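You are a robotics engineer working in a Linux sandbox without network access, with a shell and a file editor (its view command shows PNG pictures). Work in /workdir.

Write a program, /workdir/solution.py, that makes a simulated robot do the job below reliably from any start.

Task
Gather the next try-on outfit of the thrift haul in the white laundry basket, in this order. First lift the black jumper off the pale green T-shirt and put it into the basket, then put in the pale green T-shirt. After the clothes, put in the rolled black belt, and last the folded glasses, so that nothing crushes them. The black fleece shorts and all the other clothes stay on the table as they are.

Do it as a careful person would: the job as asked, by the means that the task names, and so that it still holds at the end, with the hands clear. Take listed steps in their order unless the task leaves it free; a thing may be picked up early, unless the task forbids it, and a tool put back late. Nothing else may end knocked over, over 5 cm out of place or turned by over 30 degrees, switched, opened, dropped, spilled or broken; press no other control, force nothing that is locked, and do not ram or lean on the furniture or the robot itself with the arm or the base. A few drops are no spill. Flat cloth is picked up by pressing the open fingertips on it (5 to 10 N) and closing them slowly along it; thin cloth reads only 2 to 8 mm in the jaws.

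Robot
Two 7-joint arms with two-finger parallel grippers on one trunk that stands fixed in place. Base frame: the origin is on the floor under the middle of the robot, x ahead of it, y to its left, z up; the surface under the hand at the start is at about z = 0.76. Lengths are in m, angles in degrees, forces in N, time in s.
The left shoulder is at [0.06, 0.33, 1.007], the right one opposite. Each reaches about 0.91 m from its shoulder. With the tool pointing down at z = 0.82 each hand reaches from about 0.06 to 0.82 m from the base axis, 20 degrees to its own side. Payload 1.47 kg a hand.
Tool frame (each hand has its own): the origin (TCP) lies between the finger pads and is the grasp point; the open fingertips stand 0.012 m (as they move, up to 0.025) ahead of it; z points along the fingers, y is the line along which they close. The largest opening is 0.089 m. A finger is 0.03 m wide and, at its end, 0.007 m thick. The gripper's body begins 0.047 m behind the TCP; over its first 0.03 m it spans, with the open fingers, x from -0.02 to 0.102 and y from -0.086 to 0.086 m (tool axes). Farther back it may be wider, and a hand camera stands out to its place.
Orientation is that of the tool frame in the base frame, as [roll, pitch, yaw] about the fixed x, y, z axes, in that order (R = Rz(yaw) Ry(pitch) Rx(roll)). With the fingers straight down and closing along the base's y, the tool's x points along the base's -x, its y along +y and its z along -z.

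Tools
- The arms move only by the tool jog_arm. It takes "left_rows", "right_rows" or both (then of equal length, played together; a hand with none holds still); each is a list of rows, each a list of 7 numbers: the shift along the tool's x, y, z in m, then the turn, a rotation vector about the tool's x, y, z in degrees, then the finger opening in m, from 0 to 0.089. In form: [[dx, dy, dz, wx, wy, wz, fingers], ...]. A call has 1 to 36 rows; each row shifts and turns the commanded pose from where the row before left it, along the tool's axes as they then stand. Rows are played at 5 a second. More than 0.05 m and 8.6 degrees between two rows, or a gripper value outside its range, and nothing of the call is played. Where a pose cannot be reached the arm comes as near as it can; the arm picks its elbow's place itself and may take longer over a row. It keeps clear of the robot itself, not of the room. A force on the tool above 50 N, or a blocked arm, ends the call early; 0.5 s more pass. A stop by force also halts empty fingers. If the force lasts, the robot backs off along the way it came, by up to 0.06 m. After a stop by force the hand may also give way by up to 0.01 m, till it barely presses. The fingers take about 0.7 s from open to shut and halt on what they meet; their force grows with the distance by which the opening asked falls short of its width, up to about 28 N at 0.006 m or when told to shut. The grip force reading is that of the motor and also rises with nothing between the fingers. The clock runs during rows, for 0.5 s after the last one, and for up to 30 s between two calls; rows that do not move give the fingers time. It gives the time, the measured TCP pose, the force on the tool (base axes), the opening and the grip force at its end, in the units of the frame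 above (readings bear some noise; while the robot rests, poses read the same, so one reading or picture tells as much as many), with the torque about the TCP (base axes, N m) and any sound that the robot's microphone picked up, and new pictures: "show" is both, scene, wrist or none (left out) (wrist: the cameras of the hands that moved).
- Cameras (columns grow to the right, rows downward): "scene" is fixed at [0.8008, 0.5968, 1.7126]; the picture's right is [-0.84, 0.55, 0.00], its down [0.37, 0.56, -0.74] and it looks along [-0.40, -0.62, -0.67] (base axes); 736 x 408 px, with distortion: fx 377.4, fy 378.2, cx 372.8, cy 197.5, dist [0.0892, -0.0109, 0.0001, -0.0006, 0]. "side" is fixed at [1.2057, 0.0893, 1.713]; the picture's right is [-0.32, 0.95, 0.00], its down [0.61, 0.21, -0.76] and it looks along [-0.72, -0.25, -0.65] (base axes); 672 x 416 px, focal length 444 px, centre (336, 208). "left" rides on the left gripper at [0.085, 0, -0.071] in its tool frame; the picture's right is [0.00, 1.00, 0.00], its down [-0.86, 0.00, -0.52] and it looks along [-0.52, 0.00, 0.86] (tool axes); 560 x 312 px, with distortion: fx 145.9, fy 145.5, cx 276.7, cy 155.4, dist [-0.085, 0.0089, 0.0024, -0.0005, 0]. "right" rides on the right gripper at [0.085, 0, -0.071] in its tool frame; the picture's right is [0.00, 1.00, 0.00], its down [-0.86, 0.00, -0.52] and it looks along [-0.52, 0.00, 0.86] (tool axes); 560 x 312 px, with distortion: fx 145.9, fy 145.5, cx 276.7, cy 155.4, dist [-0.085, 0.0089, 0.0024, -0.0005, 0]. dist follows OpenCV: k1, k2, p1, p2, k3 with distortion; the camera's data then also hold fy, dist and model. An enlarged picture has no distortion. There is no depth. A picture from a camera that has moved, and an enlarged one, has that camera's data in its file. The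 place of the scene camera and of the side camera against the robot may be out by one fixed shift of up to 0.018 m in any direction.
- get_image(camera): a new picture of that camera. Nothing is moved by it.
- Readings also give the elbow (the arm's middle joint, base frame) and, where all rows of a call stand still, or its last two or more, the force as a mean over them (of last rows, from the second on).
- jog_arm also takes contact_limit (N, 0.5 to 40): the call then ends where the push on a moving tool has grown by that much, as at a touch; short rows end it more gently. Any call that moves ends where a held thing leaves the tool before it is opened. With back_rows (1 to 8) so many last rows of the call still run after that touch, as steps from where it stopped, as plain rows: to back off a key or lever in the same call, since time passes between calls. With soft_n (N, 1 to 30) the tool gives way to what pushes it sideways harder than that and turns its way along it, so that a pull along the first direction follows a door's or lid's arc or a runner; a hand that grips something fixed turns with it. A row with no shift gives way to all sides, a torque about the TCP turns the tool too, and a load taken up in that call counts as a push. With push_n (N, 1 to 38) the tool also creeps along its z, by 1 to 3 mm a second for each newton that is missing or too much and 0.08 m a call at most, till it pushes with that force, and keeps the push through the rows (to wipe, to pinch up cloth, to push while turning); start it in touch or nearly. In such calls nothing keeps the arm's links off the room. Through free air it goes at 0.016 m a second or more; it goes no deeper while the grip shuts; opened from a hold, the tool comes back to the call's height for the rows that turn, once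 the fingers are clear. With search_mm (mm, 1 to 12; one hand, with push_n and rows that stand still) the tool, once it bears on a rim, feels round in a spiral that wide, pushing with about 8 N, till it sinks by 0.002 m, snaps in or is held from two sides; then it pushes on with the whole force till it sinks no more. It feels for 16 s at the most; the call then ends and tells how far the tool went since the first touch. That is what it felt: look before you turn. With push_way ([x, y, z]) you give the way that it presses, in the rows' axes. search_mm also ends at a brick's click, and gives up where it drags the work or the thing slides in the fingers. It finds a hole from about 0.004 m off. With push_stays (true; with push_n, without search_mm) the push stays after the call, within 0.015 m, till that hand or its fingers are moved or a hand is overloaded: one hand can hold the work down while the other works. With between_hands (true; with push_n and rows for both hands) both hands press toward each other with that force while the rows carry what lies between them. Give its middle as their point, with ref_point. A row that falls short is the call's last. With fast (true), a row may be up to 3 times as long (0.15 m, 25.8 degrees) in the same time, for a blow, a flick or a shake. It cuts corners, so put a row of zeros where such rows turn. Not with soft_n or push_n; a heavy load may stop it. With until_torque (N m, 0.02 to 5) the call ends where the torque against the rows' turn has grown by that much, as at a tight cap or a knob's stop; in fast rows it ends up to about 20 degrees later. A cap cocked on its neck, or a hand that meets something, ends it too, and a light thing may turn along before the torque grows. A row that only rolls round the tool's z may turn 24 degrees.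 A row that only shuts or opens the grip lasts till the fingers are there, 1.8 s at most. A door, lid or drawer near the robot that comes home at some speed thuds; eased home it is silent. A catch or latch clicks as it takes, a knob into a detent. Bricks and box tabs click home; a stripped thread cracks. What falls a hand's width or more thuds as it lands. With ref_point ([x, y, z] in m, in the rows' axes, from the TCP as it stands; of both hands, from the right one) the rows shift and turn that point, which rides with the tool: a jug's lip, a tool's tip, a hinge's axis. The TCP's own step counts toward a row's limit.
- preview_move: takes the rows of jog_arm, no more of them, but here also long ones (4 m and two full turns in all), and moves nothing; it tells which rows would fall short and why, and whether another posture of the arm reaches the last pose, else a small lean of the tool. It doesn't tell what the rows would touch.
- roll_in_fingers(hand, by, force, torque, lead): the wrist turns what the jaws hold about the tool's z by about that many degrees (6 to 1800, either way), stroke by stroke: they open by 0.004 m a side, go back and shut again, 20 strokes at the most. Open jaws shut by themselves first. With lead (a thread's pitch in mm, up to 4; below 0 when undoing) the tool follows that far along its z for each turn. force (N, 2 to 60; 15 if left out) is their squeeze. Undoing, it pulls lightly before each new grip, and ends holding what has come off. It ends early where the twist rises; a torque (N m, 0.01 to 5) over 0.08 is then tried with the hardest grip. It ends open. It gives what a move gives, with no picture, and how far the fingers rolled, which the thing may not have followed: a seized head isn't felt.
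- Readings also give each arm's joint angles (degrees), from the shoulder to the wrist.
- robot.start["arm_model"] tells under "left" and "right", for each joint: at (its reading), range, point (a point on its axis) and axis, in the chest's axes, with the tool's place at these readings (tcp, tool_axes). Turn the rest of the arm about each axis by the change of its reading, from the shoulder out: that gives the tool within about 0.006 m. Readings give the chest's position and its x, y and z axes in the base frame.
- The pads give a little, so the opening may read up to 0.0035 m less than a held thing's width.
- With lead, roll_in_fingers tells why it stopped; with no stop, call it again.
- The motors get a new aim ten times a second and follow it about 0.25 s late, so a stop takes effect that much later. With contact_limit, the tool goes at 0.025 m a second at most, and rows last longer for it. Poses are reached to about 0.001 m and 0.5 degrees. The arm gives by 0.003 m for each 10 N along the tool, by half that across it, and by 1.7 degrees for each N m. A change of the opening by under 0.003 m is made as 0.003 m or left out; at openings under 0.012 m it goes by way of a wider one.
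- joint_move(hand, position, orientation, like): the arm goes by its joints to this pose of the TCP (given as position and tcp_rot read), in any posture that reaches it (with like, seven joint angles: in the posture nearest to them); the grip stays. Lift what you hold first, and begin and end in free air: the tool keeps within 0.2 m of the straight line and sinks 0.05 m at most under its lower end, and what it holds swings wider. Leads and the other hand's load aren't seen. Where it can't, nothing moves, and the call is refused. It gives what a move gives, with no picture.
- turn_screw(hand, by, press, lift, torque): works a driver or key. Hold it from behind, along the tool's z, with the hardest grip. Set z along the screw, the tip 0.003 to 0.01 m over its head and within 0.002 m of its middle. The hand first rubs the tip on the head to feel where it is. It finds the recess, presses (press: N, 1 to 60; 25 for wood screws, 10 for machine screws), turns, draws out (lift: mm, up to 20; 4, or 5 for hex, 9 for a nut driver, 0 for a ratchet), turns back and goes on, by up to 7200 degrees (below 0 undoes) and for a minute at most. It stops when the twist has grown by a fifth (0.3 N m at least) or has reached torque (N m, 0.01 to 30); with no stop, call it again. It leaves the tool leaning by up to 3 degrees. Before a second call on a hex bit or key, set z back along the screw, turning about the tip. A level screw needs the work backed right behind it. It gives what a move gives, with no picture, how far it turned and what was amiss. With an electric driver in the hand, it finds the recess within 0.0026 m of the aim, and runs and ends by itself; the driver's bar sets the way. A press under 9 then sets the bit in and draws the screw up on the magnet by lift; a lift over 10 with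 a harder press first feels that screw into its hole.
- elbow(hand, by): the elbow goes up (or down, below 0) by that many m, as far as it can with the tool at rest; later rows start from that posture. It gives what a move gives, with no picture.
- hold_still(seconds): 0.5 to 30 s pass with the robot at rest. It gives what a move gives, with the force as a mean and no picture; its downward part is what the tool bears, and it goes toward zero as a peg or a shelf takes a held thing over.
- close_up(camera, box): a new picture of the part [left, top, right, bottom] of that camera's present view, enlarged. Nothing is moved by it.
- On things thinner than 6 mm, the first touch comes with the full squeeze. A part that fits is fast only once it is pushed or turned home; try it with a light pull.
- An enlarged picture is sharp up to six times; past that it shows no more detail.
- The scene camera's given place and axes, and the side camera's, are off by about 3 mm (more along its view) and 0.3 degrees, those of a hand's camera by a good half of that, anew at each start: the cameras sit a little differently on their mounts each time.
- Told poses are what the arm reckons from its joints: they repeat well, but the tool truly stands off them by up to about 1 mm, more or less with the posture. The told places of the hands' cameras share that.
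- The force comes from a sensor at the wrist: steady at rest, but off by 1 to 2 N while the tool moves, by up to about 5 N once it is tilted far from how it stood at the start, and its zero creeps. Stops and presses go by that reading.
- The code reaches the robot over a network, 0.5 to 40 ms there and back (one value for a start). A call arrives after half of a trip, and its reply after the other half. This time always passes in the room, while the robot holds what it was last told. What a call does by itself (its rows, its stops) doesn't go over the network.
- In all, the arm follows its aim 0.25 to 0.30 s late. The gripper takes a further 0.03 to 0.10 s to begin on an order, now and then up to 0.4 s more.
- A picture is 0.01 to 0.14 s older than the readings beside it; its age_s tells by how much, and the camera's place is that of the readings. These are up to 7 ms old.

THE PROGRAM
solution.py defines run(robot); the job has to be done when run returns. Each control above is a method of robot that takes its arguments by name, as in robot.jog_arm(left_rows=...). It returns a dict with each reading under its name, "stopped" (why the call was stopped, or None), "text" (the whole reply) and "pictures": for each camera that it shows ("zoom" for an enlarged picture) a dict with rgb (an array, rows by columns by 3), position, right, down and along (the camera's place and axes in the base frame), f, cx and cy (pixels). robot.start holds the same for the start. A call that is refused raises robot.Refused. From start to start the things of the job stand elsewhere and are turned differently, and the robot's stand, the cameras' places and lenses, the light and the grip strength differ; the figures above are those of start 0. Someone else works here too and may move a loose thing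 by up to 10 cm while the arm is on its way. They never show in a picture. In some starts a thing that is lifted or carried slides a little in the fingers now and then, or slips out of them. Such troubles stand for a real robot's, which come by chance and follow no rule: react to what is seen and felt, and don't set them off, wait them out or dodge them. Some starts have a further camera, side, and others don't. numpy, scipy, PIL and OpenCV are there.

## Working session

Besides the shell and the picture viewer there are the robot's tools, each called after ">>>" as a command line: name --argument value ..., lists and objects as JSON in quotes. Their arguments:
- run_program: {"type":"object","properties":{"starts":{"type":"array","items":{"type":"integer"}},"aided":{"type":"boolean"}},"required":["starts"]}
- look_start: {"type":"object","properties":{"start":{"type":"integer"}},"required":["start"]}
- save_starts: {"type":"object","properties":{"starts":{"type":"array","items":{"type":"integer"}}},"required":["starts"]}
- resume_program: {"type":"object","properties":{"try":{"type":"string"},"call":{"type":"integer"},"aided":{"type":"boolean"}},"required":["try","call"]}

Start 0 reads:
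clock: 0.0
left_position: [0.3104, 0.2374, 1.2944]
left_tcp_rot: [-179.8, 0.0, 179.8]
left_wrist_force: [0.0, 0.0, 0.0]
left_ft_torque: [0.0, 0.0, 0.0]
left_opening: 0.0888
left_grasp_force: 0.1
left_joint angles: [80.4, -29.8, -29.7, 80.1, -17.3, 124.9, -136.3]
left_elbow: [0.0679, 0.4392, 1.284]
right_position: [0.317, -0.0456, 1.2711]
right_tcp_rot: [-180.0, -0.2, 179.9]
right_wrist_force: [0.0, 0.0, 0.0]
right_ft_torque: [0.0, 0.0, 0.0]
right_opening: 0.0888
right_grasp_force: 0.0
right_joint angles: [32.9, -4.4, 13.4, 69.3, 1.4, 115.2, -133.1]
right_elbow: [0.0771, -0.3038, 1.303]
chest position: [0.0, 0.0001, 1.007]
chest axes: [[1.0, 0.0004, 0.0], [-0.0004, 1.0, 0.0], [0.0, 0.0, 1.0]]
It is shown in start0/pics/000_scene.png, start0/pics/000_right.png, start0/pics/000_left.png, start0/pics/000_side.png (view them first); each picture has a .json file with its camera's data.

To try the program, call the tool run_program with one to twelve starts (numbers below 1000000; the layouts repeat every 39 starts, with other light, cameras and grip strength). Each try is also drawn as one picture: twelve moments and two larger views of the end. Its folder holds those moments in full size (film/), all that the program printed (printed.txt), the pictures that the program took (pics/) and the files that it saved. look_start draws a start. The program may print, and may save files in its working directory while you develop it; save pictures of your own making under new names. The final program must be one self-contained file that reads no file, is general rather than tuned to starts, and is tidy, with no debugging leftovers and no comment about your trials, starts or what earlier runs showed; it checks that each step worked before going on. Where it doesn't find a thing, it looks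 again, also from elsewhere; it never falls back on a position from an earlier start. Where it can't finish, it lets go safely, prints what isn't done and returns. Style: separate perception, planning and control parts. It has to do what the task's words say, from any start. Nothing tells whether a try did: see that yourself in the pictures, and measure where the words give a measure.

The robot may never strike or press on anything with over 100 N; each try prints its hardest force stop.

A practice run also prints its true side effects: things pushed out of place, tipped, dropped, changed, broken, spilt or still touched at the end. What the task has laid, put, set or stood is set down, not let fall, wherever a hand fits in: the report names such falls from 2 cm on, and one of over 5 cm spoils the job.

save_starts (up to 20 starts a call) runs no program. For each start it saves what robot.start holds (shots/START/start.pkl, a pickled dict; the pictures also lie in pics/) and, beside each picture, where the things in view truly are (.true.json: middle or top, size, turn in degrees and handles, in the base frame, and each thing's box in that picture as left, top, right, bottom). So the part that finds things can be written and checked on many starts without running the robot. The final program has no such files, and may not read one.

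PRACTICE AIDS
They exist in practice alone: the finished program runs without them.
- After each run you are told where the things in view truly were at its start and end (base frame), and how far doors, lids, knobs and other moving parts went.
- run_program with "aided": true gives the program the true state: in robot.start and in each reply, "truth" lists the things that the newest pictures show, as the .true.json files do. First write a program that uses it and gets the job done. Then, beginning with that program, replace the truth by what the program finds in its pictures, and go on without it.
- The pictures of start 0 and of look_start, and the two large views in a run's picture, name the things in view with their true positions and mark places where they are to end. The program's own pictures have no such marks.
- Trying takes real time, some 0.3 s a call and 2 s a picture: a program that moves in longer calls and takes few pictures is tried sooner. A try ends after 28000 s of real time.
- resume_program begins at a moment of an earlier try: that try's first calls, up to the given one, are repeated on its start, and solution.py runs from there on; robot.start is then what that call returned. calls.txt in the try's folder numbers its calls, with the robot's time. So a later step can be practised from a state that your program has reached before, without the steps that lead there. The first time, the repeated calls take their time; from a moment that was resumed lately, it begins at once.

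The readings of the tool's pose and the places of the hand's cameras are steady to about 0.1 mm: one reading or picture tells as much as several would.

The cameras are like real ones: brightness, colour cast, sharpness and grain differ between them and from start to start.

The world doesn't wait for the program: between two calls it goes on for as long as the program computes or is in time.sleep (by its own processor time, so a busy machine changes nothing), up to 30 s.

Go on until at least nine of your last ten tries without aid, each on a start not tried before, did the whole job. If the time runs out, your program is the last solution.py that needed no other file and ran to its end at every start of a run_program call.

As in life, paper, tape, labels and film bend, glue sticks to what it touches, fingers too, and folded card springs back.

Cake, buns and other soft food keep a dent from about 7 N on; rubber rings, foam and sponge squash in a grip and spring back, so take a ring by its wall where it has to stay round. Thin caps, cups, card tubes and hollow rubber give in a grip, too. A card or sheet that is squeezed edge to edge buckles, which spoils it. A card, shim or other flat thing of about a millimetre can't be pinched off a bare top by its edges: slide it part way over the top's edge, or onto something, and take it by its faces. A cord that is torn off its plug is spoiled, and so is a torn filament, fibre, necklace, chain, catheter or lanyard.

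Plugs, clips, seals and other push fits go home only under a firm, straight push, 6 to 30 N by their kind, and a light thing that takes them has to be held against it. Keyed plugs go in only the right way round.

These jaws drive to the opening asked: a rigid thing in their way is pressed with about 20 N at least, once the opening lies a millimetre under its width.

```bash
cd /workdir; ls -laR . | head -50; for f in start0/pics/*.json; do echo $f; cat $f; echo; done; nproc; free -g; python3 -V; pip list 2>/dev/null
```

```text
.:
total 16
drwxr-xr-x  4 agent agent 4096 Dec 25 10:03 .
drwxr-xr-x 22 root  root  4096 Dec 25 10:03 ..
drwxr-xr-x  2 agent agent 4096 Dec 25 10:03 pics
drwxr-xr-x  3 agent agent 4096 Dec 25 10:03 start0

./pics:
total 8
drwxr-xr-x 2 agent agent 4096 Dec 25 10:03 .
drwxr-xr-x 4 agent agent 4096 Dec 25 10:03 ..

./start0:
total 12
drwxr-xr-x 3 agent agent 4096 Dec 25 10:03 .
drwxr-xr-x 4 agent agent 4096 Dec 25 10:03 ..
drwxr-xr-x 2 agent agent 4096 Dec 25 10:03 pics

./start0/pics:
total 1320
drwxr-xr-x 2 agent agent   4096 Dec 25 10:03 .
drwxr-xr-x 3 agent agent   4096 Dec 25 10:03 ..
-rw-r--r-- 1 agent agent    274 Jan  1  1970 000_left.json
-rw-r--r-- 1 agent agent 282574 Jan  1  1970 000_left.png
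-rw-r--r-- 1 agent agent    272 Jan  1  1970 000_right.json
-rw-r--r-- 1 agent agent 242759 Jan  1  1970 000_right.png
-rw-r--r-- 1 agent agent    275 Jan  1  1970 000_scene.json
-rw-r--r-- 1 agent agent 440113 Jan  1  1970 000_scene.png
-rw-r--r-- 1 agent agent    195 Jan  1  1970 000_side.json
-rw-r--r-- 1 agent agent 353524 Jan  1  1970 000_side.png
start0/pics/000_left.json
{"position": [0.2256, 0.2387, 1.365], "right": [0.0022, 1.0, -0.0031], "down": [0.8554, -0.0003, 0.5179], "along": [0.5179, -0.0037, -0.8554], "f": 145.9, "cx": 276.7, "cy": 155.4, "fy": 145.5, "dist": [-0.085, 0.0089, 0.0024, -0.0005, 0], "model": "radial", "age_s": 0.026}
start0/pics/000_right.json
{"position": [0.2326, -0.0455, 1.3419], "right": [-0.0002, 1.0, 0.0004], "down": [0.8571, -0.0, 0.5151], "along": [0.5151, 0.0004, -0.8571], "f": 145.9, "cx": 276.7, "cy": 155.4, "fy": 145.5, "dist": [-0.085, 0.0089, 0.0024, -0.0005, 0], "model": "radial", "age_s": 0.028}
start0/pics/000_scene.json
{"position": [0.8008, 0.5968, 1.7126], "right": [-0.838, 0.5456, 0.0], "down": [0.3658, 0.5619, -0.742], "along": [-0.4048, -0.6218, -0.6705], "f": 377.4, "cx": 372.8, "cy": 197.5, "fy": 378.2, "dist": [0.0892, -0.0109, 0.0001, -0.0006, 0], "model": "radial", "age_s": 0.069}
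start0/pics/000_side.json
{"position": [1.2057, 0.0893, 1.713], "right": [-0.3249, 0.9457, 0.0], "down": [0.6146, 0.2112, -0.76], "along": [-0.7188, -0.2469, -0.6499], "f": 444.3, "cx": 336.0, "cy": 208.0, "age_s": 0.082}
2
               total        used        free      shared  buff/cache   available
Mem:               3           0           3           0           0           3
Swap:              0           0           0
Python 3.13.15
```

View /workdir/start0/pics/000_scene.png

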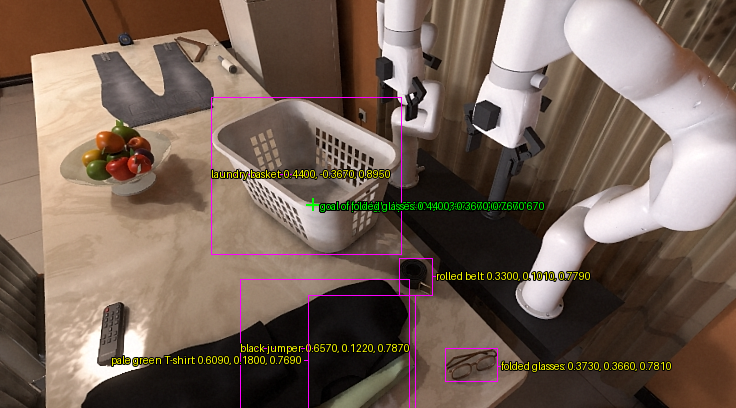

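View /workdir/start0/pics/000_side.png

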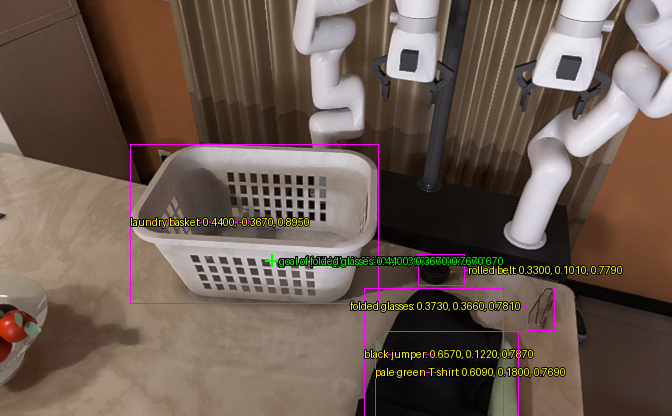

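View /workdir/start0/pics/000_left.png

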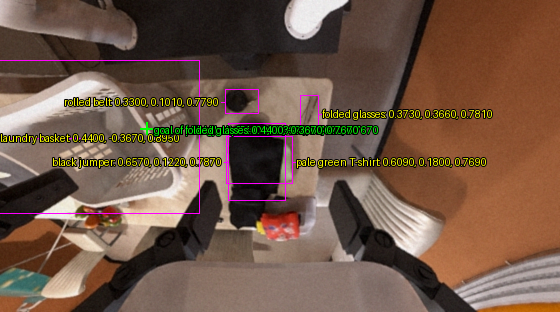

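View /workdir/start0/pics/000_right.png

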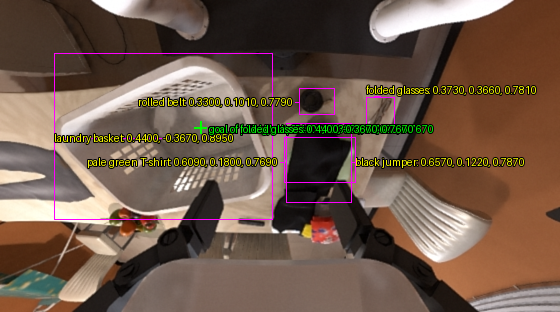

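>>> save_starts --starts '[0,1,2,3,4,5,6,7,8,9,10,11,12,13,14,15,16,17,18,19]'

```text
shots/0: start.pkl, pics/000_scene.true.json, pics/000_right.true.json, pics/000_left.true.json, pics/000_side.true.json
shots/1: start.pkl, pics/000_scene.true.json, pics/000_right.true.json, pics/000_left.true.json, pics/000_side.true.json
shots/2: start.pkl, pics/000_scene.true.json, pics/000_right.true.json, pics/000_left.true.json, pics/000_side.true.json
shots/3: start.pkl, pics/000_scene.true.json, pics/000_right.true.json, pics/000_left.true.json, pics/000_side.true.json
shots/4: start.pkl, pics/000_scene.true.json, pics/000_right.true.json, pics/000_left.true.json, pics/000_side.true.json
shots/5: start.pkl, pics/000_scene.true.json, pics/000_right.true.json, pics/000_left.true.json, pics/000_side.true.json
shots/6: start.pkl, pics/000_scene.true.json, pics/000_right.true.json, pics/000_left.true.json, pics/000_side.true.json
shots/7: start.pkl, pics/000_scene.true.json, pics/000_right.true.json, pics/000_left.true.json, pics/000_side.true.json
shots/8: start.pkl, pics/000_scene.true.json, pics/000_right.true.json, pics/000_left.true.json, pics/000_side.true.json
shots/9: start.pkl, pics/000_scene.true.json, pics/000_right.true.json, pics/000_left.true.json, pics/000_side.true.json
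shots/10: start.pkl, pics/000_scene.true.json, pics/000_right.true.json, pics/000_left.true.json, pics/000_side.true.json
shots/11: start.pkl, pics/000_scene.true.json, pics/000_right.true.json, pics/000_left.true.json, pics/000_side.true.json
shots/12: start.pkl, pics/000_scene.true.json, pics/000_right.true.json, pics/000_left.true.json, pics/000_side.true.json
shots/13: start.pkl, pics/000_scene.true.json, pics/000_right.true.json, pics/000_left.true.json, pics/000_side.true.json
shots/14: start.pkl, pics/000_scene.true.json, pics/000_right.true.json, pics/000_left.true.json, pics/000_side.true.json
shots/15: start.pkl, pics/000_scene.true.json, pics/000_right.true.json, pics/000_left.true.json, pics/000_side.true.json
shots/16: start.pkl, pics/000_scene.true.json, pics/000_right.true.json, pics/000_left.true.json, pics/000_side.true.json
shots/17: start.pkl, pics/000_scene.true.json, pics/000_right.true.json, pics/000_left.true.json, pics/000_side.true.json
shots/18: start.pkl, pics/000_scene.true.json, pics/000_right.true.json, pics/000_left.true.json, pics/000_side.true.json
shots/19: start.pkl, pics/000_scene.true.json, pics/000_right.true.json, pics/000_left.true.json, pics/000_side.true.json
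```

```bash
cd /workdir; ls shots shots/0 shots/0/*; python3 -c "
import numpy, scipy, cv2, PIL
print(numpy.__version__, scipy.__version__, cv2.__version__, PIL.__version__)"; cat shots/0/pics/*scene.true.json
```

```text
shots/0/start.pkl

shots:
0
1
10
11
12
13
14
15
16
17
18
19
2
3
4
5
6
7
8
9

shots/0:
pics
start.pkl

shots/0/pics:
000_left.json
000_left.png
000_left.true.json
000_right.json
000_right.png
000_right.true.json
000_scene.json
000_scene.png
000_scene.true.json
000_side.json
000_side.png
000_side.true.json
2.3.5 1.16.1 4.12.0 12.3.0
{"time_s": 0.0, "things": [{"name": "black jumper", "centre": [0.657, 0.122, 0.787], "corners": [[0.438, 0.056, 0.796], [0.866, 0.019, 0.776], [0.854, 0.242, 0.763], [0.49, 0.271, 0.794]], "top_z": 0.83, "own_corners": [[0.67, 0.183, 0.787], [0.651, 0.198, 0.788], [0.475, 0.215, 0.775], [0.867, 0.196, 0.767]], "lies_open": 0.37, "neck": [0.676, 0.229, 0.789], "box": [240, 279, 409, 413]}, {"name": "laundry basket", "centre": [0.44, -0.367, 0.895], "size": [0.58, 0.39, 0.27], "yaw": 105.0, "tilt": 0, "foot_top_z": [0.76, 1.03], "handles": [[0.511, -0.638, 1.015], [0.369, -0.095, 1.015]], "box": [211, 97, 401, 254]}, {"name": "pale green T-shirt", "centre": [0.609, 0.18, 0.769], "corners": [[0.49, 0.3, 0.771], [0.486, 0.063, 0.768], [0.762, 0.118, 0.762], [0.747, 0.321, 0.762]], "top_z": 0.798, "own_corners": [[0.762, 0.118, 0.762], [0.766, 0.123, 0.763], [0.708, 0.113, 0.764], [0.705, 0.111, 0.766]], "lies_open": 0.33, "neck": [0.725, 0.322, 0.781], "box": [308, 295, 415, 411]}, {"name": "rolled belt", "centre": [0.33, 0.101, 0.779], "size": [0.124, 0.086, 0.038], "yaw": 90.0, "tilt": 1, "foot_top_z": [0.759, 0.798], "box": [399, 258, 432, 295]}, {"name": "folded glasses", "centre": [0.373, 0.366, 0.781], "size": [0.138, 0.05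, 0.041], "yaw": 166.0, "tilt": 0, "foot_top_z": [0.76, 0.801], "box": [445, 348, 497, 381]}]}
```

>>> save_starts --starts '[20,21,22,23,24,25,26,27,28,29,30,31,32,33,34,35,36,37,38,39]'

```text
shots/20: start.pkl, pics/000_scene.true.json, pics/000_right.true.json, pics/000_left.true.json, pics/000_side.true.json
shots/21: start.pkl, pics/000_scene.true.json, pics/000_right.true.json, pics/000_left.true.json, pics/000_side.true.json
shots/22: start.pkl, pics/000_scene.true.json, pics/000_right.true.json, pics/000_left.true.json, pics/000_side.true.json
shots/23: start.pkl, pics/000_scene.true.json, pics/000_right.true.json, pics/000_left.true.json, pics/000_side.true.json
shots/24: start.pkl, pics/000_scene.true.json, pics/000_right.true.json, pics/000_left.true.json, pics/000_side.true.json
shots/25: start.pkl, pics/000_scene.true.json, pics/000_right.true.json, pics/000_left.true.json, pics/000_side.true.json
shots/26: start.pkl, pics/000_scene.true.json, pics/000_right.true.json, pics/000_left.true.json, pics/000_side.true.json
shots/27: start.pkl, pics/000_scene.true.json, pics/000_right.true.json, pics/000_left.true.json, pics/000_side.true.json
shots/28: start.pkl, pics/000_scene.true.json, pics/000_right.true.json, pics/000_left.true.json, pics/000_side.true.json
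shots/29: start.pkl, pics/000_scene.true.json, pics/000_right.true.json, pics/000_left.true.json, pics/000_side.true.json
shots/30: start.pkl, pics/000_scene.true.json, pics/000_right.true.json, pics/000_left.true.json, pics/000_side.true.json
start 31: the simulator could not run this start; take another
shots/32: start.pkl, pics/000_scene.true.json, pics/000_right.true.json, pics/000_left.true.json, pics/000_side.true.json
shots/33: start.pkl, pics/000_scene.true.json, pics/000_right.true.json, pics/000_left.true.json, pics/000_side.true.json
shots/34: start.pkl, pics/000_scene.true.json, pics/000_right.true.json, pics/000_left.true.json, pics/000_side.true.json
shots/35: start.pkl, pics/000_scene.true.json, pics/000_right.true.json, pics/000_left.true.json, pics/000_side.true.json
shots/36: start.pkl, pics/000_scene.true.json, pics/000_right.true.json, pics/000_left.true.json, pics/000_side.true.json
shots/37: start.pkl, pics/000_scene.true.json, pics/000_right.true.json, pics/000_left.true.json, pics/000_side.true.json
shots/38: start.pkl, pics/000_scene.true.json, pics/000_right.true.json, pics/000_left.true.json, pics/000_side.true.json
shots/39: start.pkl, pics/000_scene.true.json, pics/000_right.true.json, pics/000_left.true.json, pics/000_side.true.json
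```

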